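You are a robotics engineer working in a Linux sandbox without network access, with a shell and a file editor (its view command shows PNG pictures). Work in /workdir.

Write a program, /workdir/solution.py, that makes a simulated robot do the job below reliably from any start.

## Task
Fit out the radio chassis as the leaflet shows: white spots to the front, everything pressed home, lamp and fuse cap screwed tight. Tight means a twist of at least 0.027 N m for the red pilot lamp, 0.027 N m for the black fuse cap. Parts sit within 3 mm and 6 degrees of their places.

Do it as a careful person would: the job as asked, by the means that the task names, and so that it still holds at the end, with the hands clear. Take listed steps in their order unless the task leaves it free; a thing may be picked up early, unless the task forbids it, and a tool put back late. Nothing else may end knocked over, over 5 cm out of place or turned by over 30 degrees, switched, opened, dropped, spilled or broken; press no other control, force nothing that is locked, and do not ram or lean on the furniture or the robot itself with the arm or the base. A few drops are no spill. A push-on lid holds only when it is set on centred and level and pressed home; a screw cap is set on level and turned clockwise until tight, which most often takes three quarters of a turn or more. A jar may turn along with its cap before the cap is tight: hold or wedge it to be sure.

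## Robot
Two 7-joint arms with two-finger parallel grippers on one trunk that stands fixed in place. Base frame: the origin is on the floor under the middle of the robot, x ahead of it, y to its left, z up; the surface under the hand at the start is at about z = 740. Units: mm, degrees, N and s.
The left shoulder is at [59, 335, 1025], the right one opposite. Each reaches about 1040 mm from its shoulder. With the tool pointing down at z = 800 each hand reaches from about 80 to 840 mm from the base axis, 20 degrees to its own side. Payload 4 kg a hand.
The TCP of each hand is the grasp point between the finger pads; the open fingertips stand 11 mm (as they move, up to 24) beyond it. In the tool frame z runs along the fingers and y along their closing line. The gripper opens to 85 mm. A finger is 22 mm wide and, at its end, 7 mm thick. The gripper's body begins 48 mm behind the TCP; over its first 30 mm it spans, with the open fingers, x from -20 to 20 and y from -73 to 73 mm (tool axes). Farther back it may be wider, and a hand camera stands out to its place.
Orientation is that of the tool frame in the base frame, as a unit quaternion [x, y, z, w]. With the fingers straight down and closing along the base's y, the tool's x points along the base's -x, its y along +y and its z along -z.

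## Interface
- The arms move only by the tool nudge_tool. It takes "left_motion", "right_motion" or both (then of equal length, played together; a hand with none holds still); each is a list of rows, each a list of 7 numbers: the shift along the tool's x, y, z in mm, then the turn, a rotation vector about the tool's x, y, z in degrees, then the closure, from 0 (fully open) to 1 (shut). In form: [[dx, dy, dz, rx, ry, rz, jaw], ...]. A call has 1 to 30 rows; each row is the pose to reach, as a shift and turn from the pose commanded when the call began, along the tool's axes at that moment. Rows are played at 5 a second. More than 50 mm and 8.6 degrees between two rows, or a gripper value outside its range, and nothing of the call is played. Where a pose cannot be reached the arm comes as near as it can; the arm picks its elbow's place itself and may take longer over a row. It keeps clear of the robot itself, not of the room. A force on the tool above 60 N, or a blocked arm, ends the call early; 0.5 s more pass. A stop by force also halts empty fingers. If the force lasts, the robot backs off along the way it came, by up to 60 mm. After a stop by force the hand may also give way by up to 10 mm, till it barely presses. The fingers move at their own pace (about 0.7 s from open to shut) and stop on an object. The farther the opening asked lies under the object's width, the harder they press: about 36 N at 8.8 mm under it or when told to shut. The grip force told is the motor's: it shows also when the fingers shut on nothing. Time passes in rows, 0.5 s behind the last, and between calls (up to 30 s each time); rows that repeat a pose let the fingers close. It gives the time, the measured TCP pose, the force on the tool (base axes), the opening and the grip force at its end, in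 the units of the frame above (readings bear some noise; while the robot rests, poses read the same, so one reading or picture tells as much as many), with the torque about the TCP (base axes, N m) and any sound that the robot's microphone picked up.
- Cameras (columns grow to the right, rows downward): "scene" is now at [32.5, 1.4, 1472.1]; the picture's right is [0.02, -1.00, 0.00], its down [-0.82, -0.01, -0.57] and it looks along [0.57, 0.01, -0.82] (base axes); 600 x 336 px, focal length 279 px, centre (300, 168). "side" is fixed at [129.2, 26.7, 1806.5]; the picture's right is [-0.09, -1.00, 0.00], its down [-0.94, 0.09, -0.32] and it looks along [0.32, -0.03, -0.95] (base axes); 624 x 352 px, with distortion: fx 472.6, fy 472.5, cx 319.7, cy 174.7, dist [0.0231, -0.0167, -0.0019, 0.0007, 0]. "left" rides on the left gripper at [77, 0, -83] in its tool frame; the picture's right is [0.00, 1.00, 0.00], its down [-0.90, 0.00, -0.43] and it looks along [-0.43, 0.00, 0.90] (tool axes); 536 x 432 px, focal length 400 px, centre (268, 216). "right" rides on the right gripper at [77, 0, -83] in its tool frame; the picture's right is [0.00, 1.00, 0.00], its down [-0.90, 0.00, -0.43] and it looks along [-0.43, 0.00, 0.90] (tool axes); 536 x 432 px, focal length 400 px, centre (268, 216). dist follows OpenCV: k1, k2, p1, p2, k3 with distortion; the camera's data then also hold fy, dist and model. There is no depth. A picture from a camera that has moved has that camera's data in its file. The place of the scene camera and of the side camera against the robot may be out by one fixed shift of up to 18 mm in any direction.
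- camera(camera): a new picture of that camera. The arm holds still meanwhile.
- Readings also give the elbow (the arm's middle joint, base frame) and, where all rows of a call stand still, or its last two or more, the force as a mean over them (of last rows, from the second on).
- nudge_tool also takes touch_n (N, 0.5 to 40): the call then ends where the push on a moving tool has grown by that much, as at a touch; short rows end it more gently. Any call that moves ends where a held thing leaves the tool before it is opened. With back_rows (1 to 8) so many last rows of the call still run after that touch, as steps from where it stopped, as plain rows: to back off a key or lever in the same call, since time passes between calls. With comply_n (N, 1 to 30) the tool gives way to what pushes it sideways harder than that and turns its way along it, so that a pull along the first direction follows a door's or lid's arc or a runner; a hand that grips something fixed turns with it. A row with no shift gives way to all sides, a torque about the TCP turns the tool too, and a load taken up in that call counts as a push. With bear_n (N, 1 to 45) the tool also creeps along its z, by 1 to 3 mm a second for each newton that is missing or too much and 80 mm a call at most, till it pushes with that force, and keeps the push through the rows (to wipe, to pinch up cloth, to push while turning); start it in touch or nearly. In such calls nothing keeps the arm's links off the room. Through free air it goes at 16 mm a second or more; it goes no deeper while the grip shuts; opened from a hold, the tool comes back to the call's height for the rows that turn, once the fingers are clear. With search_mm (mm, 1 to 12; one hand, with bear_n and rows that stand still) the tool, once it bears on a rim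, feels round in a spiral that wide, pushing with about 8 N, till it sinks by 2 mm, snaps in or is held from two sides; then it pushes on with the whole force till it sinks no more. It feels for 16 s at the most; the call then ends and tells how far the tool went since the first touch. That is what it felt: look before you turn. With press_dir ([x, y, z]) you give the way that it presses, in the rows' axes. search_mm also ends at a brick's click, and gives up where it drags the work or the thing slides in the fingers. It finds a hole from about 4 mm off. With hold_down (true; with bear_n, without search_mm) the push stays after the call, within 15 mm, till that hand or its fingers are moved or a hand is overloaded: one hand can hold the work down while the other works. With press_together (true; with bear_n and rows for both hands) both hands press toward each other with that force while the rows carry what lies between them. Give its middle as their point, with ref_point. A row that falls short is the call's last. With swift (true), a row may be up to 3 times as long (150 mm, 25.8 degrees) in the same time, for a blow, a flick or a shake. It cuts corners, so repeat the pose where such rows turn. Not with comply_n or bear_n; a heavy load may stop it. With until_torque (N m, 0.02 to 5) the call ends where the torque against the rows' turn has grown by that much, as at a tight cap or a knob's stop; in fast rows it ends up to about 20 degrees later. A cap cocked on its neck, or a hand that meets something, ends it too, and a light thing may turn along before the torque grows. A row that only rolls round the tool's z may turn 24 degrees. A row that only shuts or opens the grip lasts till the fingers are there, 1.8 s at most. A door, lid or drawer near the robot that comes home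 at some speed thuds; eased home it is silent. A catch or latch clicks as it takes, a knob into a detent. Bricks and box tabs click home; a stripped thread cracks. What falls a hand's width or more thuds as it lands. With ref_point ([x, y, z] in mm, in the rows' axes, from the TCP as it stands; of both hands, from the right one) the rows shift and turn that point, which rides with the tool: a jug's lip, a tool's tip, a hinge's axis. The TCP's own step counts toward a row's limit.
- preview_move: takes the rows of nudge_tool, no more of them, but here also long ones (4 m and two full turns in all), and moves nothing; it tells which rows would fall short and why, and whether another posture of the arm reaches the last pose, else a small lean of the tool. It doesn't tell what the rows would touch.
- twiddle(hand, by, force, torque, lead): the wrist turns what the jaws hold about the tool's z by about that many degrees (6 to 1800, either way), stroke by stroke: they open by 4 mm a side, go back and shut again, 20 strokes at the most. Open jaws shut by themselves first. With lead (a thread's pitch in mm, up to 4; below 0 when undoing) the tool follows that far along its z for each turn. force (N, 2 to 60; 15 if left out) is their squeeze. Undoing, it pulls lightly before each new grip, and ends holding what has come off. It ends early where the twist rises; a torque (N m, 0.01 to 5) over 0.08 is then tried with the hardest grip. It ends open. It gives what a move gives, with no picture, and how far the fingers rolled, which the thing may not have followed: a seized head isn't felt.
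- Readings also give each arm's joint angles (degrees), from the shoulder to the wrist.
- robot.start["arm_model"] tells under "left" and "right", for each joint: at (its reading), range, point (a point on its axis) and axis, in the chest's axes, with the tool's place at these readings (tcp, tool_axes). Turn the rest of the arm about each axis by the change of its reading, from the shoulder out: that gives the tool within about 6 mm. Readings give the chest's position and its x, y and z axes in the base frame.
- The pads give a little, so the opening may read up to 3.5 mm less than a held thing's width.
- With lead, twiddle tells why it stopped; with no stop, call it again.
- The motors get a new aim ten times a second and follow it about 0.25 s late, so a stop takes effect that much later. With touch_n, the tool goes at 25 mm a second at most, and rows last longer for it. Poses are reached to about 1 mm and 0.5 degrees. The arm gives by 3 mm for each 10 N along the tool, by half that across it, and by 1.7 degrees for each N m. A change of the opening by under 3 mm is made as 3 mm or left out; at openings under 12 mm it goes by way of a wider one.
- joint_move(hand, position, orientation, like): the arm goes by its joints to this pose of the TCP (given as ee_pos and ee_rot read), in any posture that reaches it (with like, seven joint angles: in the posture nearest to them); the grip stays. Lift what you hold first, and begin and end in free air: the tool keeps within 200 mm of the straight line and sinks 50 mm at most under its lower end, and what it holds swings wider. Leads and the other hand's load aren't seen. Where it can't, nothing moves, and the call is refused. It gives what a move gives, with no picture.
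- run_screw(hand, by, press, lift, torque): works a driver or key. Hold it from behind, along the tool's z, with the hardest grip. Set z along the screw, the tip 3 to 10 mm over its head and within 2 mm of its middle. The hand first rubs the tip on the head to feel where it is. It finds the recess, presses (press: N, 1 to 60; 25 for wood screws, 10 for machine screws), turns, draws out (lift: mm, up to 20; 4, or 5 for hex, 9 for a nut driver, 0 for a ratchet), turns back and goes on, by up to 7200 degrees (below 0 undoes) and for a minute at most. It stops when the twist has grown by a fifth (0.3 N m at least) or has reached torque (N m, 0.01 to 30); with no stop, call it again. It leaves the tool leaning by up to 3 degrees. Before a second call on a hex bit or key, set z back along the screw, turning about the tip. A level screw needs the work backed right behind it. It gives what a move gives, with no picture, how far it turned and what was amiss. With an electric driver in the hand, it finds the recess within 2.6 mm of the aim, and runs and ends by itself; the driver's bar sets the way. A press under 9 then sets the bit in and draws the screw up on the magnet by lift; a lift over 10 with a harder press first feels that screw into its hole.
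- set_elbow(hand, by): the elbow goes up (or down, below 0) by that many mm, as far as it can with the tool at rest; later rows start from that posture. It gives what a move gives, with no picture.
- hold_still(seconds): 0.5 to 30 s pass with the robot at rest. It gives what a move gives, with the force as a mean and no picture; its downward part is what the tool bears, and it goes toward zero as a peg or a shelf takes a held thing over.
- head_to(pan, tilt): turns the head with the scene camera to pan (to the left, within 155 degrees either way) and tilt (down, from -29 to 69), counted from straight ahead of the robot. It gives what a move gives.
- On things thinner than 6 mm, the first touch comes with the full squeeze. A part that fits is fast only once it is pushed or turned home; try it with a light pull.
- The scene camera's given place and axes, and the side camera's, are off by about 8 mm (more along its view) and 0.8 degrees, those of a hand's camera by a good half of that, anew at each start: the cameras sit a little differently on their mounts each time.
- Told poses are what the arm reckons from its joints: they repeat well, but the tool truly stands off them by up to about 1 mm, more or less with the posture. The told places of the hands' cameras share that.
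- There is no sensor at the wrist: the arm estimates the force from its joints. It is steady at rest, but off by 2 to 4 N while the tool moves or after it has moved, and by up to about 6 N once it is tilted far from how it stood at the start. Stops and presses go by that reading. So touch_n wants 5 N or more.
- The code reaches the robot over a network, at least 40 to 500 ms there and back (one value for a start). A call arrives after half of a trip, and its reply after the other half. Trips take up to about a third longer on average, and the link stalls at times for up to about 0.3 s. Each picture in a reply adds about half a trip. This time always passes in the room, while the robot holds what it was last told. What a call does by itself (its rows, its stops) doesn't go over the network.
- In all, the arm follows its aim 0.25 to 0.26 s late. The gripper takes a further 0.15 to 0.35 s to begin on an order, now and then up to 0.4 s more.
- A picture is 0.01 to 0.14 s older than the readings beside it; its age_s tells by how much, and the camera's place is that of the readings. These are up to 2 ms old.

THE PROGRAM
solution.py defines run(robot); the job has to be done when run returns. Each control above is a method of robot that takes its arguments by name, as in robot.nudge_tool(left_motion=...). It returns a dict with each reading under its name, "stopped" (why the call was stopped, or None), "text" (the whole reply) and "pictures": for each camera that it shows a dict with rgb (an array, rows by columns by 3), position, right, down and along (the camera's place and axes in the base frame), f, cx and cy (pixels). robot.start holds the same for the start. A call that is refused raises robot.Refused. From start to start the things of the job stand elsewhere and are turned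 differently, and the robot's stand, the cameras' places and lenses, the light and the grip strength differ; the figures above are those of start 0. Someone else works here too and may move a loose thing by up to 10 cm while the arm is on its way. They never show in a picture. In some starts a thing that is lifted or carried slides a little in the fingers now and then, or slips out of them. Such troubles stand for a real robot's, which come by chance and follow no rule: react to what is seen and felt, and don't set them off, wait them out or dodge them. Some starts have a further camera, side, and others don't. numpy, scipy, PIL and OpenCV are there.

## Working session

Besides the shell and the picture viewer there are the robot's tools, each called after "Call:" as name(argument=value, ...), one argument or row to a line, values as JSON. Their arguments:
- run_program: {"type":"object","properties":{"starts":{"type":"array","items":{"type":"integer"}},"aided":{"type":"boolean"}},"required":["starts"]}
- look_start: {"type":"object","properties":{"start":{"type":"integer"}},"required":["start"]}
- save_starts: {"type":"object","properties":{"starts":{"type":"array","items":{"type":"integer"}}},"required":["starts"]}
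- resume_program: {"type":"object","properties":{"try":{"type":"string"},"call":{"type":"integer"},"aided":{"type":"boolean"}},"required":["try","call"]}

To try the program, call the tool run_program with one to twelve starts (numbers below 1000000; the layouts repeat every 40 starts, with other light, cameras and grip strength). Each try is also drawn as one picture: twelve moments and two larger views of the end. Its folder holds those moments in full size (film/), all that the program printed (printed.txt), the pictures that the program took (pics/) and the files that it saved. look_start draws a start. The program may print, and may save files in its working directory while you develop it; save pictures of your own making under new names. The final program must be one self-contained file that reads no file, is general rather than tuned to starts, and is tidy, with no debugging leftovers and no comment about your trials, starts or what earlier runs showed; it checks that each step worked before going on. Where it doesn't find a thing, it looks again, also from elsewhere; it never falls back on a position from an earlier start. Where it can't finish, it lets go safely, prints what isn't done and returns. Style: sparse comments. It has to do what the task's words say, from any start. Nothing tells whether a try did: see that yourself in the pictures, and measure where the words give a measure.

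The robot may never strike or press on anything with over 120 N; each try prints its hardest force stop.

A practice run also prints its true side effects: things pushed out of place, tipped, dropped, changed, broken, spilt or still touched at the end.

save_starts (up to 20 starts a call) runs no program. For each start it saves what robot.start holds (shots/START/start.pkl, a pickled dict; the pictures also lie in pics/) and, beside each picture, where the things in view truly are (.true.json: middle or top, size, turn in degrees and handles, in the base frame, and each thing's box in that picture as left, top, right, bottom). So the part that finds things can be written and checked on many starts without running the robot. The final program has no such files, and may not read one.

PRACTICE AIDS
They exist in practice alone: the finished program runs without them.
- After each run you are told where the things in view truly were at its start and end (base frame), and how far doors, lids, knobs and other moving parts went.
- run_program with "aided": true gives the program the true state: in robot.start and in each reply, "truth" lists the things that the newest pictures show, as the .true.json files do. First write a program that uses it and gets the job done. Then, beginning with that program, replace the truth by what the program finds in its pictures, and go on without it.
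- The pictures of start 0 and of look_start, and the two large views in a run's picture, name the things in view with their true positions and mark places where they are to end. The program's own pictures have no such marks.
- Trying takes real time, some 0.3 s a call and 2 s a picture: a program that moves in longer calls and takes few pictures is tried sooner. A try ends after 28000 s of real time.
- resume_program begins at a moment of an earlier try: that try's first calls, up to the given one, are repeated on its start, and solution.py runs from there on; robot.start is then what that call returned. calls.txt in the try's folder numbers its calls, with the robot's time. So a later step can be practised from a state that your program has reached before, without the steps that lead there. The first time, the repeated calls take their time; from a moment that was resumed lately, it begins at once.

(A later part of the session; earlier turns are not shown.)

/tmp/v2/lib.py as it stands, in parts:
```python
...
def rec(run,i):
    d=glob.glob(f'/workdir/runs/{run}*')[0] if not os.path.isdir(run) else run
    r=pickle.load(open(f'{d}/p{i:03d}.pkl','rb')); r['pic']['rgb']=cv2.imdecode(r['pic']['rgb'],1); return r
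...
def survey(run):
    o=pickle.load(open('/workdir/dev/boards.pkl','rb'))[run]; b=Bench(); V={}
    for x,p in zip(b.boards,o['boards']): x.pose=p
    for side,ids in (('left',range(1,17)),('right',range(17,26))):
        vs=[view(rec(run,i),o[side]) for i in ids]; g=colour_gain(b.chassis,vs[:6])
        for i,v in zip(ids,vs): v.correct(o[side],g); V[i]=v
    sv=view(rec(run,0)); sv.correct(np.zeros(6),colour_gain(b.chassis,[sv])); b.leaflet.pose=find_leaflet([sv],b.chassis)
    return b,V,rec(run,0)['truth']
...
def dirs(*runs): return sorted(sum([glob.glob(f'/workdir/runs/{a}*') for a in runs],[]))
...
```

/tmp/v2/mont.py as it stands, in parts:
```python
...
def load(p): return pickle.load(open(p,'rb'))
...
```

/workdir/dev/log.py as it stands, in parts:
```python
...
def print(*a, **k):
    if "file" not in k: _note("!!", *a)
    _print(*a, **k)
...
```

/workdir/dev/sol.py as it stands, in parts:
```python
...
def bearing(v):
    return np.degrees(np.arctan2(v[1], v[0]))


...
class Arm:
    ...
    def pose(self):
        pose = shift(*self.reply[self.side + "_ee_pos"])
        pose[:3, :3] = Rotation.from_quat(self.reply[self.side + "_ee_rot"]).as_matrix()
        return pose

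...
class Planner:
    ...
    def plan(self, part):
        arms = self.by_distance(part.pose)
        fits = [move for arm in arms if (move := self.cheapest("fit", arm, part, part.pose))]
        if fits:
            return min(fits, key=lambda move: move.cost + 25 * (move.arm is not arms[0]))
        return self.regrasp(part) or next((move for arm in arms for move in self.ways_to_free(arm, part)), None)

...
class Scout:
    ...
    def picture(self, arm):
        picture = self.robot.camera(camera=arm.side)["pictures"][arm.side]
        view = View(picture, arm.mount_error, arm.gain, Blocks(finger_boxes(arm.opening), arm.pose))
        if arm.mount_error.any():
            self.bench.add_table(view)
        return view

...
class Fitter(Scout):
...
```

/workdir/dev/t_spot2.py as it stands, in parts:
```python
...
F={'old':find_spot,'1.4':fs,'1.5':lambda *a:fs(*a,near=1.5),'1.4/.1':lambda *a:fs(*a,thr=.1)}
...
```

Call:
run_program(
  starts=[1093,1110,1081,1083,1085,1088,1090,1091,1094,1095,1097,1098],
)

```text
start 1093: the program did not end by itself; ended at 102 s after 50 calls; force stops 0; side effects: none; picture: runs/024_start1093/film.png
truly, at the start (base frame, mm): radio chassis middle [577.0, -162.0, 793.0], turned -4.0 degrees; black fuse cap middle [468.0, -476.0, 762.0], turned -105.0 degrees; red pilot lamp middle [489.0, -399.0, 764.0], turned -105.0 degrees; tuning knob middle [402.0, -416.0, 768.0], turned -105.0 degrees; small radio knob middle [422.0, -339.0, 768.0], turned -105.0 degrees; small radio knob middle [381.0, -494.0, 768.0], turned -105.0 degrees; black crystal holder middle [530.0, 169.0, 768.0], turned -104.0 degrees; orange capacitor middle [602.0, 89.0, 782.0], turned -104.0 degrees; green plug-in coil middle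 [806.0, 264.0, 754.0], turned -3.0 degrees; yellow plug-in coil middle [573.0, -28.0, 754.0], turned -146.0 degrees; blue plug-in coil middle [772.0, -2.0, 754.0], turned 167.0 degrees; screening can middle [587.0, -383.0, 791.0], turned -105.0 degrees; screening can middle [566.0, -461.0, 791.0], turned -105.0 degrees; screening can middle [545.0, -538.0, 791.0], turned -105.0 degrees; red radio valve middle [806.0, 137.0, 756.0], turned 146.0 degrees; gold radio valve middle [733.0, 241.0, 793.0], turned -104.0 degrees
truly, at the end (base frame, mm): radio chassis middle [577.0, -162.0, 793.0], turned -4.0 degrees; black fuse cap middle [468.0, -476.0, 762.0], turned -105.0 degrees; red pilot lamp middle [489.0, -399.0, 764.0], turned -105.0 degrees; tuning knob middle [402.0, -416.0, 768.0], turned -105.0 degrees; small radio knob middle [422.0, -339.0, 768.0], turned -105.0 degrees; small radio knob middle [381.0, -494.0, 768.0], turned -105.0 degrees; black crystal holder middle [530.0, 169.0, 768.0], turned -104.0 degrees; orange capacitor middle [602.0, 89.0, 782.0], turned -104.0 degrees; green plug-in coil middle [806.0, 264.0, 754.0], turned -3.0 degrees; yellow plug-in coil middle [573.0, -28.0, 754.0], turned -146.0 degrees; blue plug-in coil middle [772.0, -2.0, 754.0], turned 167.0 degrees; screening can middle [587.0, -383.0, 791.0], turned -105.0 degrees; screening can middle [566.0, -461.0, 791.0], turned -105.0 degrees; screening can middle [545.0, -538.0, 791.0], turned -105.0 degrees; red radio valve middle [806.0, 137.0, 756.0], turned 146.0 degrees; gold radio valve middle [733.0, 241.0, 793.0], turned -104.0 degrees

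start 1110: the program ran to its end; ended at 1122 s after 509 calls; force stops 0; side effects: none; picture: runs/024_start1110/film.png
truly, at the start (base frame, mm): radio chassis middle [678.0, -17.0, 793.0], turned -85.0 degrees; black fuse cap middle [672.0, -366.0, 762.0], turned -83.0 degrees; red pilot lamp middle [663.0, -287.0, 764.0], turned -83.0 degrees; tuning knob middle [588.0, -336.0, 768.0], turned -83.0 degrees; small radio knob middle [578.0, -257.0, 768.0], turned -83.0 degrees; small radio knob middle [598.0, -415.0, 768.0], turned -83.0 degrees; black crystal holder middle [614.0, 276.0, 768.0], turned -163.0 degrees; orange capacitor middle [619.0, 209.0, 782.0], turned -85.0 degrees; green plug-in coil middle [609.0, 328.0, 778.0], turned -85.0 degrees; yellow plug-in coil middle [511.0, 482.0, 754.0], turned -117.0 degrees; blue plug-in coil middle [600.0, 481.0, 754.0], turned -88.0 degrees; screening can middle [747.0, -236.0, 791.0], turned -83.0 degrees; screening can middle [757.0, -316.0, 791.0], turned -83.0 degrees; screening can middle [766.0, -395.0, 791.0], turned -83.0 degrees; red radio valve middle [704.0, 276.0, 793.0], turned -85.0 degrees; gold radio valve middle [694.0, 395.0, 793.0], turned -85.0 degrees
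truly, at the end (base frame, mm): radio chassis middle [678.0, -17.0, 793.0], turned -85.0 degrees; black fuse cap middle [678.0, -156.0, 809.0], turned -59.0 degrees; red pilot lamp middle [615.0, -79.0, 812.0], turned 13.0 degrees; tuning knob middle [600.0, 98.0, 807.0], turned -40.0 degrees; small radio knob middle [605.0, 37.0, 807.0], turned -64.0 degrees; small radio knob middle [610.0, -19.0, 807.0], turned -43.0 degrees; black crystal holder middle [622.0, -141.0, 804.0], turned 95.0 degrees; orange capacitor middle [679.0, -106.0, 818.0], turned -85.0 degrees; green plug-in coil middle [668.0, 104.0, 813.0], turned -85.0 degrees; yellow plug-in coil middle [674.0, 32.0, 813.0], turned -85.0 degrees; blue plug-in coil middle [680.0, -39.0, 813.0], turned -85.0 degrees; screening can middle [674.0, 32.0, 826.0], turned -58.0 degrees; screening can middle [668.0, 104.0, 826.0], turned -27.0 degrees; screening can middle [680.0, -39.0, 826.0], turned -45.0 degrees; red radio valve middle [733.0, 116.0, 828.0], turned -85.0 degrees; gold radio valve middle [738.0, 55.0, 829.0], turned -85.0 degrees
All parts are fitted.
real 1621 cpu 37 pics 89

start 1081: the program ran to its end; ended at 1512 s after 584 calls; force stops 0; side effects: none; picture: runs/024_start1081/film.png
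truly, at the start (base frame, mm): radio chassis middle [470.0, 7.0, 793.0], turned -95.0 degrees; black fuse cap middle [392.0, -354.0, 762.0], turned -98.0 degrees; red pilot lamp middle [404.0, -275.0, 764.0], turned -98.0 degrees; tuning knob middle [319.0, -302.0, 768.0], turned -98.0 degrees; small radio knob middle [331.0, -223.0, 768.0], turned -98.0 degrees; small radio knob middle [307.0, -381.0, 768.0], turned -98.0 degrees; black crystal holder middle [476.0, 520.0, 750.0], turned 41.0 degrees; orange capacitor middle [451.0, 279.0, 782.0], turned -106.0 degrees; green plug-in coil middle [485.0, 394.0, 778.0], turned -106.0 degrees; yellow plug-in coil middle [468.0, 337.0, 778.0], turned -106.0 degrees; blue plug-in coil middle [310.0, 472.0, 754.0], turned -93.0 degrees; screening can middle [499.0, -248.0, 791.0], turned -98.0 degrees; screening can middle [487.0, -327.0, 791.0], turned -98.0 degrees; screening can middle [476.0, -406.0, 791.0], turned -98.0 degrees; red radio valve middle [342.0, 197.0, 756.0], turned 92.0 degrees; gold radio valve middle [588.0, 427.0, 793.0], turned -106.0 degrees
truly, at the end (base frame, mm): radio chassis middle [470.0, 7.0, 793.0], turned -95.0 degrees; black fuse cap middle [446.0, -129.0, 809.0], turned -66.0 degrees; red pilot lamp middle [397.0, -43.0, 812.0], turned 7.0 degrees; tuning knob middle [413.0, 135.0, 807.0], turned -46.0 degrees; small radio knob middle [407.0, 73.0, 807.0], turned -73.0 degrees; small radio knob middle [402.0, 17.0, 807.0], turned -39.0 degrees; black crystal holder middle [394.0, -105.0, 803.0], turned 85.0 degrees; orange capacitor middle [456.0, -80.0, 818.0], turned -95.0 degrees; green plug-in coil middle [480.0, 129.0, 813.0], turned -95.0 degrees; yellow plug-in coil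 middle [474.0, 57.0, 813.0], turned -95.0 degrees; blue plug-in coil middle [468.0, -15.0, 813.0], turned -95.0 degrees; screening can middle [474.0, 57.0, 826.0], turned -65.0 degrees; screening can middle [480.0, 129.0, 826.0], turned -55.0 degrees; screening can middle [468.0, -15.0, 826.0], turned -56.0 degrees; red radio valve middle [547.0, 129.0, 829.0], turned -95.0 degrees; gold radio valve middle [541.0, 68.0, 829.0], turned -95.0 degrees
All parts are fitted.
real 2169 cpu 91 pics 118

start 1083: the program ran to its end; ended at 1388 s after 575 calls; force stops 0; side effects: none; picture: runs/024_start1083/film.png
truly, at the start (base frame, mm): radio chassis middle [552.0, 3.0, 793.0], turned -81.0 degrees; black fuse cap middle [574.0, -368.0, 762.0], turned -73.0 degrees; red pilot lamp middle [551.0, -291.0, 764.0], turned -73.0 degrees; tuning knob middle [486.0, -353.0, 768.0], turned -73.0 degrees; small radio knob middle [463.0, -276.0, 768.0], turned -73.0 degrees; small radio knob middle [509.0, -429.0, 768.0], turned -73.0 degrees; black crystal holder middle [309.0, 348.0, 756.0], turned -81.0 degrees; orange capacitor middle [477.0, 224.0, 782.0], turned -81.0 degrees; green plug-in coil middle [459.0, 343.0, 778.0], turned -81.0 degrees; yellow plug-in coil middle [309.0, 244.0, 754.0], turned 177.0 degrees; blue plug-in coil middle [402.0, 469.0, 754.0], turned -123.0 degrees; screening can middle [626.0, -227.0, 791.0], turned -73.0 degrees; screening can middle [649.0, -303.0, 791.0], turned -73.0 degrees; screening can middle [672.0, -380.0, 791.0], turned -73.0 degrees; red radio valve middle [557.0, 298.0, 793.0], turned -81.0 degrees; gold radio valve middle [502.0, 506.0, 756.0], turned -175.0 degrees
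truly, at the end (base frame, mm): radio chassis middle [551.0, 3.0, 793.0], turned -81.0 degrees; black fuse cap middle [561.0, -135.0, 809.0], turned -51.0 degrees; red pilot lamp middle [493.0, -63.0, 812.0], turned 30.0 degrees; tuning knob middle [466.0, 113.0, 807.0], turned -22.0 degrees; small radio knob middle [475.0, 52.0, 807.0], turned -46.0 degrees; small radio knob middle [484.0, -3.0, 807.0], turned -55.0 degrees; black crystal holder middle [504.0, -124.0, 803.0], turned 99.0 degrees; orange capacitor middle [559.0, -85.0, 818.0], turned -81.0 degrees; green plug-in coil middle [533.0, 124.0, 813.0], turned -81.0 degrees; yellow plug-in coil middle [544.0, 53.0, 813.0], turned -81.0 degrees; blue plug-in coil middle [555.0, -19.0, 813.0], turned -81.0 degrees; screening can middle [544.0, 53.0, 826.0], turned -48.0 degrees; screening can middle [533.0, 124.0, 826.0], turned -26.0 degrees; screening can middle [555.0, -19.0, 826.0], turned -29.0 degrees; red radio valve middle [597.0, 140.0, 829.0], turned -81.0 degrees; gold radio valve middle [606.0, 79.0, 829.0], turned -81.0 degrees
All parts are fitted.
real 2046 cpu 46 pics 105

start 1085: the program ran to its end; ended at 1072 s after 518 calls; force stops 0; side effects: none; picture: runs/024_start1085/film.png
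truly, at the start (base frame, mm): radio chassis middle [533.0, -1.0, 793.0], turned -90.0 degrees; black fuse cap middle [485.0, -361.0, 762.0], turned -90.0 degrees; red pilot lamp middle [485.0, -281.0, 764.0], turned -90.0 degrees; tuning knob middle [405.0, -321.0, 768.0], turned -90.0 degrees; small radio knob middle [404.0, -241.0, 768.0], turned -90.0 degrees; small radio knob middle [406.0, -401.0, 768.0], turned -90.0 degrees; black crystal holder middle [509.0, 457.0, 756.0], turned -180.0 degrees; orange capacitor middle [493.0, 229.0, 782.0], turned -90.0 degrees; green plug-in coil middle [333.0, 289.0, 754.0], turned -5.0 degrees; yellow plug-in coil middle [357.0, 474.0, 754.0], turned -102.0 degrees; blue plug-in coil middle [493.0, 409.0, 778.0], turned -90.0 degrees; screening can middle [574.0, -240.0, 791.0], turned -90.0 degrees; screening can middle [575.0, -320.0, 791.0], turned -90.0 degrees; screening can middle [576.0, -400.0, 791.0], turned -90.0 degrees; red radio valve middle [583.0, 289.0, 793.0], turned -90.0 degrees; gold radio valve middle [672.0, 488.0, 756.0], turned 125.0 degrees
truly, at the end (base frame, mm): radio chassis middle [533.0, -1.0, 793.0], turned -90.0 degrees; black fuse cap middle [521.0, -139.0, 809.0], turned -57.0 degrees; red pilot lamp middle [465.0, -57.0, 812.0], turned -9.0 degrees; tuning knob middle [465.0, 121.0, 807.0], turned -63.0 degrees; small radio knob middle [465.0, 3.0, 807.0], turned -62.0 degrees; small radio knob middle [465.0, 59.0, 807.0], turned -28.0 degrees; black crystal holder middle [467.0, -119.0, 803.0], turned -90.0 degrees; orange capacitor middle [526.0, -89.0, 818.0], turned -90.0 degrees; green plug-in coil middle [533.0, 121.0, 813.0], turned -90.0 degrees; yellow plug-in coil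 middle [533.0, 49.0, 813.0], turned -90.0 degrees; blue plug-in coil middle [533.0, -23.0, 813.0], turned -90.0 degrees; screening can middle [533.0, 121.0, 826.0], turned -64.0 degrees; screening can middle [533.0, 49.0, 826.0], turned -49.0 degrees; screening can middle [533.0, -23.0, 826.0], turned -50.0 degrees; red radio valve middle [599.0, 127.0, 829.0], turned -90.0 degrees; gold radio valve middle [599.0, 66.0, 829.0], turned -90.0 degrees
tuning knob: it is not where it was
All parts are fitted.
real 1554 cpu 45 pics 97

start 1088: the program ran to its end; ended at 1372 s after 588 calls; force stops 0; side effects: none; picture: runs/024_start1088/film.png
truly, at the start (base frame, mm): radio chassis middle [613.0, -73.0, 793.0], turned -85.0 degrees; black fuse cap middle [616.0, -449.0, 762.0], turned -75.0 degrees; red pilot lamp middle [594.0, -372.0, 764.0], turned -75.0 degrees; tuning knob middle [528.0, -431.0, 768.0], turned -75.0 degrees; small radio knob middle [507.0, -354.0, 768.0], turned -75.0 degrees; small radio knob middle [549.0, -509.0, 768.0], turned -75.0 degrees; black crystal holder middle [742.0, 209.0, 750.0], turned 27.0 degrees; orange capacitor middle [553.0, 153.0, 782.0], turned -85.0 degrees; green plug-in coil middle [384.0, 275.0, 754.0], turned 169.0 degrees; yellow plug-in coil middle [733.0, 267.0, 754.0], turned 80.0 degrees; blue plug-in coil middle [391.0, 208.0, 754.0], turned -8.0 degrees; screening can middle [671.0, -309.0, 791.0], turned -75.0 degrees; screening can middle [692.0, -386.0, 791.0], turned -75.0 degrees; screening can middle [713.0, -464.0, 791.0], turned -75.0 degrees; red radio valve middle [739.0, 353.0, 756.0], turned 4.0 degrees; gold radio valve middle [627.0, 340.0, 793.0], turned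 -85.0 degrees
truly, at the end (base frame, mm): radio chassis middle [613.0, -73.0, 793.0], turned -85.0 degrees; black fuse cap middle [613.0, -211.0, 809.0], turned -55.0 degrees; red pilot lamp middle [550.0, -134.0, 812.0], turned -9.0 degrees; tuning knob middle [535.0, 43.0, 807.0], turned -28.0 degrees; small radio knob middle [540.0, -19.0, 807.0], turned -44.0 degrees; small radio knob middle [545.0, -75.0, 807.0], turned -34.0 degrees; black crystal holder middle [558.0, -196.0, 804.0], turned -85.0 degrees; orange capacitor middle [614.0, -161.0, 818.0], turned -85.0 degrees; green plug-in coil middle [603.0, 49.0, 813.0], turned -85.0 degrees; yellow plug-in coil middle [609.0, -23.0, 813.0], turned -85.0 degrees; blue plug-in coil middle [615.0, -95.0, 813.0], turned -85.0 degrees; screening can middle [609.0, -23.0, 826.0], turned -53.0 degrees; screening can middle [603.0, 49.0, 826.0], turned -33.0 degrees; screening can middle [615.0, -95.0, 826.0], turned -41.0 degrees; red radio valve middle [668.0, 61.0, 829.0], turned -85.0 degrees; gold radio valve middle [673.0, 0.0, 829.0], turned -85.0 degrees
grey valve: it is not where it was
All parts are fitted.
real 1831 cpu 56 pics 110

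start 1090: the program ran to its end; ended at 1173 s after 501 calls; force stops 0; side effects: none; picture: runs/024_start1090/film.png
truly, at the start (base frame, mm): radio chassis middle [623.0, -50.0, 793.0], turned -85.0 degrees; black fuse cap middle [607.0, -402.0, 762.0], turned -85.0 degrees; red pilot lamp middle [600.0, -323.0, 764.0], turned -85.0 degrees; tuning knob middle [524.0, -369.0, 768.0], turned -85.0 degrees; small radio knob middle [517.0, -290.0, 768.0], turned -85.0 degrees; small radio knob middle [530.0, -449.0, 768.0], turned -85.0 degrees; black crystal holder middle [643.0, 341.0, 768.0], turned -75.0 degrees; orange capacitor middle [566.0, 156.0, 782.0], turned -85.0 degrees; green plug-in coil middle [489.0, 399.0, 754.0], turned -112.0 degrees; yellow plug-in coil middle [403.0, 212.0, 754.0], turned -172.0 degrees; blue plug-in coil middle [688.0, 414.0, 754.0], turned -171.0 degrees; screening can middle [686.0, -275.0, 791.0], turned -85.0 degrees; screening can middle [693.0, -355.0, 791.0], turned -85.0 degrees; screening can middle [700.0, -435.0, 791.0], turned -85.0 degrees; red radio valve middle [651.0, 223.0, 793.0], turned -85.0 degrees; gold radio valve middle [756.0, 227.0, 756.0], turned -165.0 degrees
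truly, at the end (base frame, mm): radio chassis middle [623.0, -50.0, 793.0], turned -85.0 degrees; black fuse cap middle [622.0, -189.0, 809.0], turned -59.0 degrees; red pilot lamp middle [560.0, -112.0, 812.0], turned -126.0 degrees; tuning knob middle [545.0, 66.0, 807.0], turned -45.0 degrees; small radio knob middle [550.0, 4.0, 807.0], turned -51.0 degrees; small radio knob middle [555.0, -52.0, 807.0], turned -48.0 degrees; black crystal holder middle [566.0, -173.0, 804.0], turned -85.0 degrees; orange capacitor middle [625.0, -139.0, 818.0], turned -85.0 degrees; green plug-in coil middle [613.0, 71.0, 813.0], turned -85.0 degrees; yellow plug-in coil middle [619.0, -1.0, 813.0], turned -85.0 degrees; screening can middle [625.0, -72.0, 826.0], turned -71.0 degrees; screening can middle [613.0, 71.0, 826.0], turned -45.0 degrees; screening can middle [619.0, -1.0, 826.0], turned -52.0 degrees; red radio valve middle [679.0, 82.0, 829.0], turned -85.0 degrees; gold radio valve middle [683.0, 22.0, 829.0], turned -85.0 degrees; grey radio valve middle [688.0, -39.0, 833.0], turned -85.0 degrees
All parts are fitted.
real 1738 cpu 46 pics 87

start 1091: the program ran to its end; ended at 1162 s after 551 calls; force stops 0; side effects: none; picture: runs/024_start1091/film.png
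truly, at the start (base frame, mm): radio chassis middle [458.0, -38.0, 793.0], turned 8.0 degrees; black fuse cap middle [409.0, -377.0, 762.0], turned -89.0 degrees; red pilot lamp middle [408.0, -297.0, 764.0], turned -89.0 degrees; tuning knob middle [329.0, -338.0, 768.0], turned -89.0 degrees; small radio knob middle [327.0, -258.0, 768.0], turned -89.0 degrees; small radio knob middle [330.0, -418.0, 768.0], turned -89.0 degrees; black crystal holder middle [587.0, 244.0, 750.0], turned 171.0 degrees; orange capacitor middle [277.0, 339.0, 755.0], turned 171.0 degrees; green plug-in coil middle [442.0, 339.0, 778.0], turned -93.0 degrees; yellow plug-in coil middle [439.0, 279.0, 778.0], turned -93.0 degrees; blue plug-in coil middle [513.0, 474.0, 754.0], turned 57.0 degrees; screening can middle [497.0, -256.0, 791.0], turned -89.0 degrees; screening can middle [499.0, -336.0, 791.0], turned -89.0 degrees; screening can middle [500.0, -416.0, 791.0], turned -89.0 degrees; red radio valve middle [529.0, 275.0, 793.0], turned -93.0 degrees; gold radio valve middle [535.0, 394.0, 793.0], turned -93.0 degrees
truly, at the end (base frame, mm): radio chassis middle [458.0, -38.0, 793.0], turned 8.0 degrees; black fuse cap middle [596.0, -30.0, 809.0], turned -58.0 degrees; red pilot lamp middle [523.0, -98.0, 812.0], turned 12.0 degrees; tuning knob middle [347.0, -123.0, 807.0], turned -52.0 degrees; small radio knob middle [408.0, -114.0, 807.0], turned -79.0 degrees; small radio knob middle [463.0, -106.0, 807.0], turned -41.0 degrees; black crystal holder middle [584.0, -87.0, 804.0], turned -172.0 degrees; orange capacitor middle [546.0, -32.0, 818.0], turned 8.0 degrees; green plug-in coil middle [337.0, -56.0, 813.0], turned 8.0 degrees; yellow plug-in coil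 middle [408.0, -46.0, 813.0], turned 8.0 degrees; blue plug-in coil middle [479.0, -35.0, 813.0], turned 8.0 degrees; screening can middle [479.0, -35.0, 826.0], turned -64.0 degrees; screening can middle [337.0, -56.0, 826.0], turned -43.0 degrees; screening can middle [408.0, -46.0, 826.0], turned -37.0 degrees; red radio valve middle [322.0, 9.0, 829.0], turned 8.0 degrees; gold radio valve middle [382.0, 17.0, 829.0], turned 8.0 degrees
clear valve: it is not where it was
All parts are fitted.
real 1652 cpu 46 pics 107

start 1094: the program ran to its end; ended at 1121 s after 494 calls; force stops 0; side effects: none; picture: runs/024_start1094/film.png
truly, at the start (base frame, mm): radio chassis middle [665.0, -23.0, 793.0], turned -103.0 degrees; black fuse cap middle [545.0, -372.0, 762.0], turned -103.0 degrees; red pilot lamp middle [562.0, -294.0, 764.0], turned -103.0 degrees; tuning knob middle [476.0, -315.0, 768.0], turned -103.0 degrees; small radio knob middle [493.0, -237.0, 768.0], turned -103.0 degrees; small radio knob middle [458.0, -393.0, 768.0], turned -103.0 degrees; black crystal holder middle [670.0, 447.0, 750.0], turned -111.0 degrees; orange capacitor middle [663.0, 203.0, 782.0], turned -103.0 degrees; green plug-in coil middle [691.0, 320.0, 778.0], turned -103.0 degrees; yellow plug-in coil middle [677.0, 262.0, 778.0], turned -103.0 degrees; blue plug-in coil middle [704.0, 378.0, 778.0], turned -103.0 degrees; screening can middle [659.0, -275.0, 791.0], turned -103.0 degrees; screening can middle [641.0, -353.0, 791.0], turned -103.0 degrees; screening can middle [624.0, -431.0, 791.0], turned -103.0 degrees; red radio valve middle [870.0, 247.0, 756.0], turned -33.0 degrees; gold radio valve middle [792.0, 357.0, 793.0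], turned -103.0 degrees
truly, at the end (base frame, mm): radio chassis middle [665.0, -23.0, 793.0], turned -103.0 degrees; black fuse cap middle [623.0, -155.0, 809.0], turned -76.0 degrees; red pilot lamp middle [586.0, -62.0, 812.0], turned -4.0 degrees; tuning knob middle [626.0, 111.0, 807.0], turned 1.0 degrees; small radio knob middle [613.0, 51.0, 807.0], turned -85.0 degrees; small radio knob middle [600.0, -4.0, 807.0], turned -66.0 degrees; black crystal holder middle [574.0, -123.0, 804.0], turned 77.0 degrees; orange capacitor middle [640.0, -108.0, 818.0], turned -103.0 degrees; green plug-in coil middle [693.0, 96.0, 813.0], turned -103.0 degrees; yellow plug-in coil middle [676.0, 26.0, 813.0], turned -103.0 degrees; blue plug-in coil middle [660.0, -44.0, 813.0], turned -103.0 degrees; screening can middle [677.0, 26.0, 826.0], turned -74.0 degrees; screening can middle [693.0, 96.0, 826.0], turned -81.0 degrees; screening can middle [660.0, -44.0, 826.0], turned -65.0 degrees; red radio valve middle [758.0, 87.0, 829.0], turned -103.0 degrees; gold radio valve middle [744.0, 28.0, 829.0], turned -103.0 degrees
All parts are fitted.
real 1643 cpu 41 pics 88

start 1095: the program ran to its end; ended at 1268 s after 562 calls; force stops 0; side effects: none; picture: runs/024_start1095/film.png
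truly, at the start (base frame, mm): radio chassis middle [626.0, 13.0, 793.0], turned -86.0 degrees; black fuse cap middle [605.0, -349.0, 762.0], turned -89.0 degrees; red pilot lamp middle [604.0, -269.0, 764.0], turned -89.0 degrees; tuning knob middle [524.0, -310.0, 768.0], turned -89.0 degrees; small radio knob middle [523.0, -230.0, 768.0], turned -89.0 degrees; small radio knob middle [526.0, -390.0, 768.0], turned -89.0 degrees; black crystal holder middle [422.0, 307.0, 755.0], turned -46.0 degrees; orange capacitor middle [654.0, 317.0, 782.0], turned 4.0 degrees; green plug-in coil middle [414.0, 362.0, 754.0], turned -12.0 degrees; yellow plug-in coil middle [424.0, 189.0, 754.0], turned -175.0 degrees; blue plug-in coil middle [475.0, 305.0, 778.0], turned 4.0 degrees; screening can middle [693.0, -228.0, 791.0], turned -89.0 degrees; screening can middle [694.0, -308.0, 791.0], turned -89.0 degrees; screening can middle [696.0, -388.0, 791.0], turned -89.0 degrees; red radio valve middle [589.0, 403.0, 793.0], turned 4.0 degrees; gold radio valve middle [700.0, 470.0, 756.0], turned -102.0 degrees
truly, at the end (base frame, mm): radio chassis middle [626.0, 13.0, 793.0], turned -86.0 degrees; black fuse cap middle [623.0, -126.0, 809.0], turned -62.0 degrees; red pilot lamp middle [562.0, -48.0, 812.0], turned 6.0 degrees; tuning knob middle [550.0, 130.0, 807.0], turned -52.0 degrees; small radio knob middle [554.0, 68.0, 807.0], turned -60.0 degrees; small radio knob middle [558.0, 12.0, 807.0], turned -42.0 degrees; black crystal holder middle [568.0, -109.0, 803.0], turned 94.0 degrees; orange capacitor middle [626.0, -76.0, 818.0], turned -86.0 degrees; green plug-in coil middle [618.0, 134.0, 813.0], turned -86.0 degrees; yellow plug-in coil middle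 [623.0, 63.0, 813.0], turned -86.0 degrees; blue plug-in coil middle [627.0, -9.0, 813.0], turned -86.0 degrees; screening can middle [623.0, 63.0, 826.0], turned -65.0 degrees; screening can middle [618.0, 134.0, 826.0], turned -16.0 degrees; screening can middle [627.0, -9.0, 826.0], turned -61.0 degrees; red radio valve middle [683.0, 145.0, 829.0], turned -86.0 degrees; gold radio valve middle [687.0, 84.0, 829.0], turned -86.0 degrees
All parts are fitted.
real 1852 cpu 56 pics 102

start 1097: the program ran to its end; ended at 1160 s after 509 calls; force stops 0; side effects: none; picture: runs/024_start1097/film.png
truly, at the start (base frame, mm): radio chassis middle [493.0, 8.0, 793.0], turned -90.0 degrees; black fuse cap middle [462.0, -372.0, 762.0], turned -91.0 degrees; red pilot lamp middle [463.0, -292.0, 764.0], turned -91.0 degrees; tuning knob middle [382.0, -331.0, 768.0], turned -91.0 degrees; small radio knob middle [383.0, -251.0, 768.0], turned -91.0 degrees; small radio knob middle [381.0, -411.0, 768.0], turned -91.0 degrees; black crystal holder middle [394.0, 466.0, 750.0], turned 95.0 degrees; orange capacitor middle [451.0, 238.0, 782.0], turned -90.0 degrees; green plug-in coil middle [635.0, 246.0, 754.0], turned -5.0 degrees; yellow plug-in coil middle [451.0, 298.0, 778.0], turned -90.0 degrees; blue plug-in coil middle [450.0, 418.0, 778.0], turned -90.0 degrees; screening can middle [553.0, -254.0, 791.0], turned -91.0 degrees; screening can middle [552.0, -334.0, 791.0], turned -91.0 degrees; screening can middle [551.0, -413.0, 791.0], turned -91.0 degrees; red radio valve middle [541.0, 298.0, 793.0], turned -90.0 degrees; gold radio valve middle [652.0, 330.0, 756.0], turned -99.0 degrees
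truly, at the end (base frame, mm): radio chassis middle [493.0, 8.0, 793.0], turned -90.0 degrees; black fuse cap middle [482.0, -130.0, 809.0], turned -59.0 degrees; red pilot lamp middle [426.0, -49.0, 812.0], turned 17.0 degrees; tuning knob middle [424.0, 129.0, 807.0], turned -43.0 degrees; small radio knob middle [425.0, 67.0, 807.0], turned -56.0 degrees; small radio knob middle [425.0, 11.0, 807.0], turned -39.0 degrees; black crystal holder middle [428.0, -111.0, 803.0], turned -90.0 degrees; orange capacitor middle [488.0, -80.0, 818.0], turned -90.0 degrees; green plug-in coil middle [492.0, 130.0, 813.0], turned -90.0 degrees; yellow plug-in coil middle [493.0, 58.0, 813.0], turned -90.0 degrees; blue plug-in coil middle [493.0, -14.0, 813.0], turned -90.0 degrees; screening can middle [493.0, 58.0, 826.0], turned -58.0 degrees; screening can middle [492.0, 130.0, 826.0], turned -47.0 degrees; screening can middle [493.0, -14.0, 826.0], turned -38.0 degrees; red radio valve middle [558.0, 136.0, 829.0], turned -90.0 degrees; gold radio valve middle [558.0, 75.0, 829.0], turned -90.0 degrees
All parts are fitted.
real 1726 cpu 39 pics 95

start 1098: the program ran to its end; ended at 1194 s after 542 calls; force stops 0; side effects: none; picture: runs/024_start1098/film.png
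truly, at the start (base frame, mm): radio chassis middle [484.0, -159.0, 793.0], turned -97.0 degrees; black fuse cap middle [394.0, -512.0, 762.0], turned -96.0 degrees; red pilot lamp middle [402.0, -433.0, 764.0], turned -96.0 degrees; tuning knob middle [318.0, -465.0, 768.0], turned -96.0 degrees; small radio knob middle [326.0, -385.0, 768.0], turned -96.0 degrees; black crystal holder middle [327.0, 221.0, 750.0], turned 134.0 degrees; orange capacitor middle [471.0, 74.0, 782.0], turned -97.0 degrees; green plug-in coil middle [485.0, 193.0, 778.0], turned -97.0 degrees; yellow plug-in coil middle [527.0, 318.0, 754.0], turned 62.0 degrees; blue plug-in coil middle [407.0, 342.0, 754.0], turned 77.0 degrees; screening can middle [495.0, -402.0, 791.0], turned -96.0 degrees; screening can middle [488.0, -481.0, 791.0], turned -96.0 degrees; screening can middle [480.0, -561.0, 791.0], turned -96.0 degrees; red radio valve middle [567.0, 123.0, 793.0], turned -97.0 degrees; gold radio valve middle [581.0, 243.0, 793.0], turned -97.0 degrees; grey radio valve middle [560.0, 64.0, 798.0], turned -97.0 degrees
truly, at the end (base frame, mm): radio chassis middle [484.0, -159.0, 793.0], turned -97.0 degrees; black fuse cap middle [456.0, -294.0, 809.0], turned -66.0 degrees; red pilot lamp middle [410.0, -206.0, 812.0], turned -116.0 degrees; tuning knob middle [431.0, -30.0, 807.0], turned -24.0 degrees; small radio knob middle [424.0, -91.0, 807.0], turned -48.0 degrees; small radio knob middle [417.0, -147.0, 807.0], turned -32.0 degrees; black crystal holder middle [405.0, -268.0, 804.0], turned -97.0 degrees; orange capacitor middle [468.0, -245.0, 818.0], turned -97.0 degrees; green plug-in coil middle [498.0, -38.0, 813.0], turned -97.0 degrees; yellow plug-in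 coil middle [490.0, -109.0, 813.0], turned -97.0 degrees; blue plug-in coil middle [482.0, -181.0, 813.0], turned -97.0 degrees; screening can middle [490.0, -109.0, 826.0], turned -66.0 degrees; screening can middle [498.0, -38.0, 826.0], turned -45.0 degrees; screening can middle [482.0, -181.0, 826.0], turned -45.0 degrees; red radio valve middle [564.0, -40.0, 829.0], turned -97.0 degrees; gold radio valve middle [558.0, -100.0, 829.0], turned -97.0 degrees
All parts are fitted.
real 1679 cpu 43 pics 100
```

```bash
cd /workdir && cp -r src bak/src_11; cat runs/024_start1093/printed.txt; tail -8 runs/024_start1093/log.txt | cut -c1-220; tail -4 runs/024_start1093/calls.txt | cut -c1-200; ls runs/024_start1093 | tr '\n' ' '; free -m; dmesg 2>/dev/null | tail -5; cat /sys/fs/cgroup/memory.events /sys/fs/cgroup/memory.max /sys/fs/cgroup/memory.peak 2>/dev/null
```

```text
#44 PIC18 right
    calibrate [-0.8   1.33 -0.48  0.1   0.14  0.01] [ 577.4 -161.7] -4.24 0.23
#45 t=93 r nudge9  p=500.7,-442.4,1048.3 a=0,-0,-75 w=85.0 F=0,0,0 q=4,21,27,82,-10,79,-51   
#46 PIC19 right
#47 t=98 r nudge15  p=500.2,-443.6,1048.6 a=0,-0,45 w=85.0 F=0,0,-1 q=-13,20,3,81,-1,79,61   
#48 PIC20 right
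#49 t=102 r nudge15  p=500.2,-443.3,1049.1 a=0,-0,165 w=85.0 F=-0,-0,-2 q=-27,22,-19,80,7,79,174   
#50 PIC21 right
47 97.6 s nudge_tool
48 97.8 s camera
49 101.8 s nudge_tool
50 102.0 s camera
calls.txt film film.png log.txt p000.pkl p001.pkl p002.pkl p003.pkl p004.pkl p005.pkl p006.pkl p007.pkl p008.pkl p009.pkl p010.pkl p011.pkl p012.pkl p013.pkl p014.pkl p015.pkl p016.pkl p017.pkl p018.pkl p019.pkl p020.pkl p021.pkl pics printed.txt solution.py                total        used        free      shared  buff/cache   available
Mem:            3984         372        3292          13         562        3611
Swap:              0           0           0
```

```bash
cd /workdir && grep -n "likeness\|\.rgb\|\.raw\|\.maps\|lru_cache" src/*.py | cut -c1-190; cat > dev/t_mem.py <<'E'
"""peak memory of the survey, replayed from a run's pictures"""
from lib import *
import resource, types
def peak(t): print(t, resource.getrusage(0).ru_maxrss//1024,'MB', round(time.process_time(),1),'s',flush=True)
d=dirs(sys.argv[1])[0]; s=int(d.split('start')[1]); n=[0]
class R:
    start=pickle.load(open(f'/workdir/shots/{s%40}/start.pkl','rb'))
    def head_to(s,**k): pass
    def camera(s,camera):
        r=rec(d,n[0]); n[0]+=1
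        if camera!='scene': a=getattr(F,camera); a.pose=r['pose']; a.opening=r['opening']
        return {'pictures':{camera:r['pic']}}
peak('import'); F=Fitter(R()); F.park=lambda a:None
F.look_round=lambda arm,p,s,count:[F.picture(arm) for _ in range(count)]
F.search=lambda p:print('search',p.name)
peak('init'); F.survey(); peak('survey'); print(F.bench.leaflet.pose[:2,3],bearing(F.bench.leaflet.pose[:3,0]))
for p in F.bench.parts[5:10]:
    p.studied=True; F.planner.plan(p)
peak('plan')
E
cd dev; python t_mem.py 020_start1013
```

```text
src/a_model.py:8:from functools import cached_property, lru_cache
src/a_model.py:421:@lru_cache(maxsize=None)
src/c_view.py:10:        self.raw = np.asarray(picture["rgb"], np.float32)
src/c_view.py:14:            self.raw = cv2.undistort(self.raw, lens, np.asarray(picture["dist"], float), None, ideal)
src/c_view.py:15:        self.size = np.array(self.raw.shape[1::-1])
src/c_view.py:24:        self.rgb = self.raw * np.float32(gain)
src/c_view.py:25:        self.smooth = cv2.GaussianBlur(self.rgb, (0, 0), 0.7)
src/c_view.py:26:        self.chroma, self.maps = chroma(self.smooth), {}
src/c_view.py:51:    def likeness(self, material):
src/c_view.py:52:        if material not in self.maps:
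src/c_view.py:57:            self.maps[material] = 1 / (1 + ((offset * offset) @ np.ones(3, np.float32) / 5) ** 2)
src/c_view.py:58:        return self.maps[material]
src/c_view.py:75:        ground = np.max([self.likeness(m) for m in ("baize", "wood", "enamel")], 0)
src/c_view.py:79:            return np.maximum(self.likeness(material) - ground, 0)
src/c_view.py:84:            return np.where(self.likeness(material) > 0.2, np.clip(paler_than_wood / 0.015, -0.3, 1), -ground)
src/c_view.py:85:        return self.likeness(material) - ground
src/c_view.py:153:            sheet = view.likeness("paper") - view.likeness("baize")
src/c_view.py:172:        own = view.sample(view.likeness(material), lines[materials == material])
src/c_view.py:261:    colours = [view.sample(view.raw, view.project(grid))[view.sees(grid, [chassis])] for view in views]
src/d_find.py:80:            found.append(np.mean(view.sample(view.likeness("grey"), pixels) - view.sample(view.detail, pixels) / 2))
src/e_bench.py:85:        baize = cv2.findNonZero(cv2.erode(np.uint8(view.likeness("baize") > 0.85), np.ones((7, 7))))
import 93 MB 0.6 s
init 94 MB 0.6 sTraceback (most recent call last):
  File "/workdir/dev/t_mem.py", line 16, in <module>
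    peak('init'); F.survey(); peak('survey'); print(F.bench.leaflet.pose[:2,3],bearing(F.bench.leaflet.pose[:3,0]))
                  ~~~~~~~~^^
  File "/workdir/dev/sol.py", line 1644, in survey
    seen += self.calibrate(arm)
            ~~~~~~~~~~~~~~^^^^^
  File "/workdir/dev/sol.py", line 1608, in calibrate
    views = self.look_round(arm, before[:3, 3], (0, 0, height), 4)
  File "/workdir/dev/t_mem.py", line 14, in <lambda>
    F.look_round=lambda arm,p,s,count:[F.picture(arm) for _ in range(count)]
                                       ~~~~~~~~~^^^^^
  File "/workdir/dev/sol.py", line 1555, in picture
    picture = self.robot.camera(camera=arm.side)["pictures"][arm.side]
              ~~~~~~~~~~~~~~~~~^^^^^^^^^^^^^^^^^
  File "/workdir/dev/t_mem.py", line 11, in camera
    if camera!='scene': a=getattr(F,camera); a.pose=r['pose']; a.opening=r['opening']
                                             ^^^^^^
AttributeError: property 'pose' of 'Arm' object has no setter
```

```bash
cd /workdir/dev && sed -i "s/if camera!='scene': a=getattr.*/if camera!='scene': Arm.pose=r['pose']; Arm.opening=r['opening']/" t_mem.py && python t_mem.py 020_start1013 2>&1 | tail; sed -n 75,139p ../src/d_find.py
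```

```text
import 94 MB 0.4 s
init 95 MB 0.4 s
survey 501 MB 13.5 s
[ 765.99 -190.36] -104.39999999999999
plan 501 MB 18.6 s
        facing = (unit(to_local(pose, view.eye) - shape.centres) * shape.normals).sum(-1)
        bulb = to_world(pose, shape.centres[(facing > 0.65) & (shape.centres[..., 2] > 42)])
        seen = view.sees(bulb, solids)
        if seen.sum() > 0.6 * len(bulb):
            pixels = view.project(bulb[None, seen])
            found.append(np.mean(view.sample(view.likeness("grey"), pixels) - view.sample(view.detail, pixels) / 2))
    return bool(np.median(found) > 0.5) if found else None


def refine_part(shape, pose, views, solids, spread, frame=np.eye(4), reaches=(6, 4, 3, 2, 1.5)):
    """Fits a part's edges; spread gives its freedom along and about the axes of the frame."""
    pivot = frame.copy()
    pivot[:3, 3] = to_world(pose, shape.middle * UP)
    rest = inverse(pivot) @ pose

    def moved(x):
        return pivot @ nudged(x) @ rest

    def outline(view, x):
        edges = shape.edges(to_local(moved(x), view.eye))
        seen = view.sees(to_world(moved(x), edges[0]), solids)
        return [column[seen] for column in edges]

    x, support, count = fit_edges(views, outline, lambda view, x, points: view.project(to_world(moved(x), points)),
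                                  spread, reaches)
    fitted = moved(x)
    if not shape.depth:
        fitted = fitted @ rz(bearing(pose[:3, 0] @ fitted[:3, :3]))
    return fitted, support if count > 15 else 0.0


SPOT_TURNS = np.arange(0, 360, 1.5)


def find_spot(part, pose, view, solids, within=180):
    """The turn about the part's axis that brings the pose in line with the white spot, or None."""
    sites = [(np.array([0, -part.shape.radius_at(24.7) - 0.85, 24.7]), 5 * UP, np.array([0, -1, 0]))]
    if "copper" in part.shape.materials:
        sites.append((np.array([0, -8.5, part.shape.height + 0.95]), np.array([0, 3.5, 0]), UP))
    poses = np.array([pose @ rz(turn) for turn in SPOT_TURNS])
    across = np.array([2.5, 0, 0])
    steps = (-0.55, 0, 0.55)
    patches = [[(a, b) for b in steps] for a in (*steps, -1.9, -1.4, 1.4, 1.9)]
    patches += [[(a, b) for a in steps] for b in (-1.7, -1.3, 1.3, 1.7)]
    whiteness = 2 * np.log(view.smooth.min(-1) + 20) - np.log(view.smooth.max(-1) + 20)
    score = np.zeros(len(poses))
    for centre, along, normal in sites:
        local = centre + np.reshape(patches, (-1, 2)) @ [across, along]
        points = local @ poses[:, :3, :3].transpose(0, 2, 1) + poses[:, None, :3, 3]
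        pixels, toward = view.project(points), unit(view.eye - points[:, 4, None])
        values = view.sample(whiteness, pixels).reshape(len(poses), -1, 3).mean(-1)
        size = np.linalg.norm(pixels[:, [1, 3]] - pixels[:, [7, 5]], axis=-1).min(1)
        rays = to_local(pose, points[:, 4, None] + toward * np.arange(12, 70, 8)[:, None])
        shown = view.sees(points[:, 10::3], solids).all(-1) & (part.shape.distance(rays).min(1) > 1) & (size > 2)
        shown &= (toward[:, 0] * (poses[:, :3, :3] @ normal)).sum(-1) > 0.1
        left, right, below, above = values[:, :3].mean(1) - np.minimum(values[:, 3::2], values[:, 4::2]).T
        contrast, framed = (left + right + below + above) / 4, np.min([left, right, (below + above) / 2], 0)
        best = np.argmax(framed * shown * (abs(wrap(SPOT_TURNS)) <= within))
        if framed[best] > 0.09 + within / 700 and np.take(shown, best + np.arange(-3, 4), mode="wrap").all():
            near = abs(wrap(SPOT_TURNS - SPOT_TURNS[best])) < 25
            score += np.maximum(contrast - 0.6 * contrast[best], 0) * near
    if not score.any():
        return None
    offsets = wrap(SPOT_TURNS - SPOT_TURNS[score.argmax()])
    return wrap(SPOT_TURNS[score.argmax()] + np.average(offsets, weights=score * (abs(offsets) < 25)))
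```

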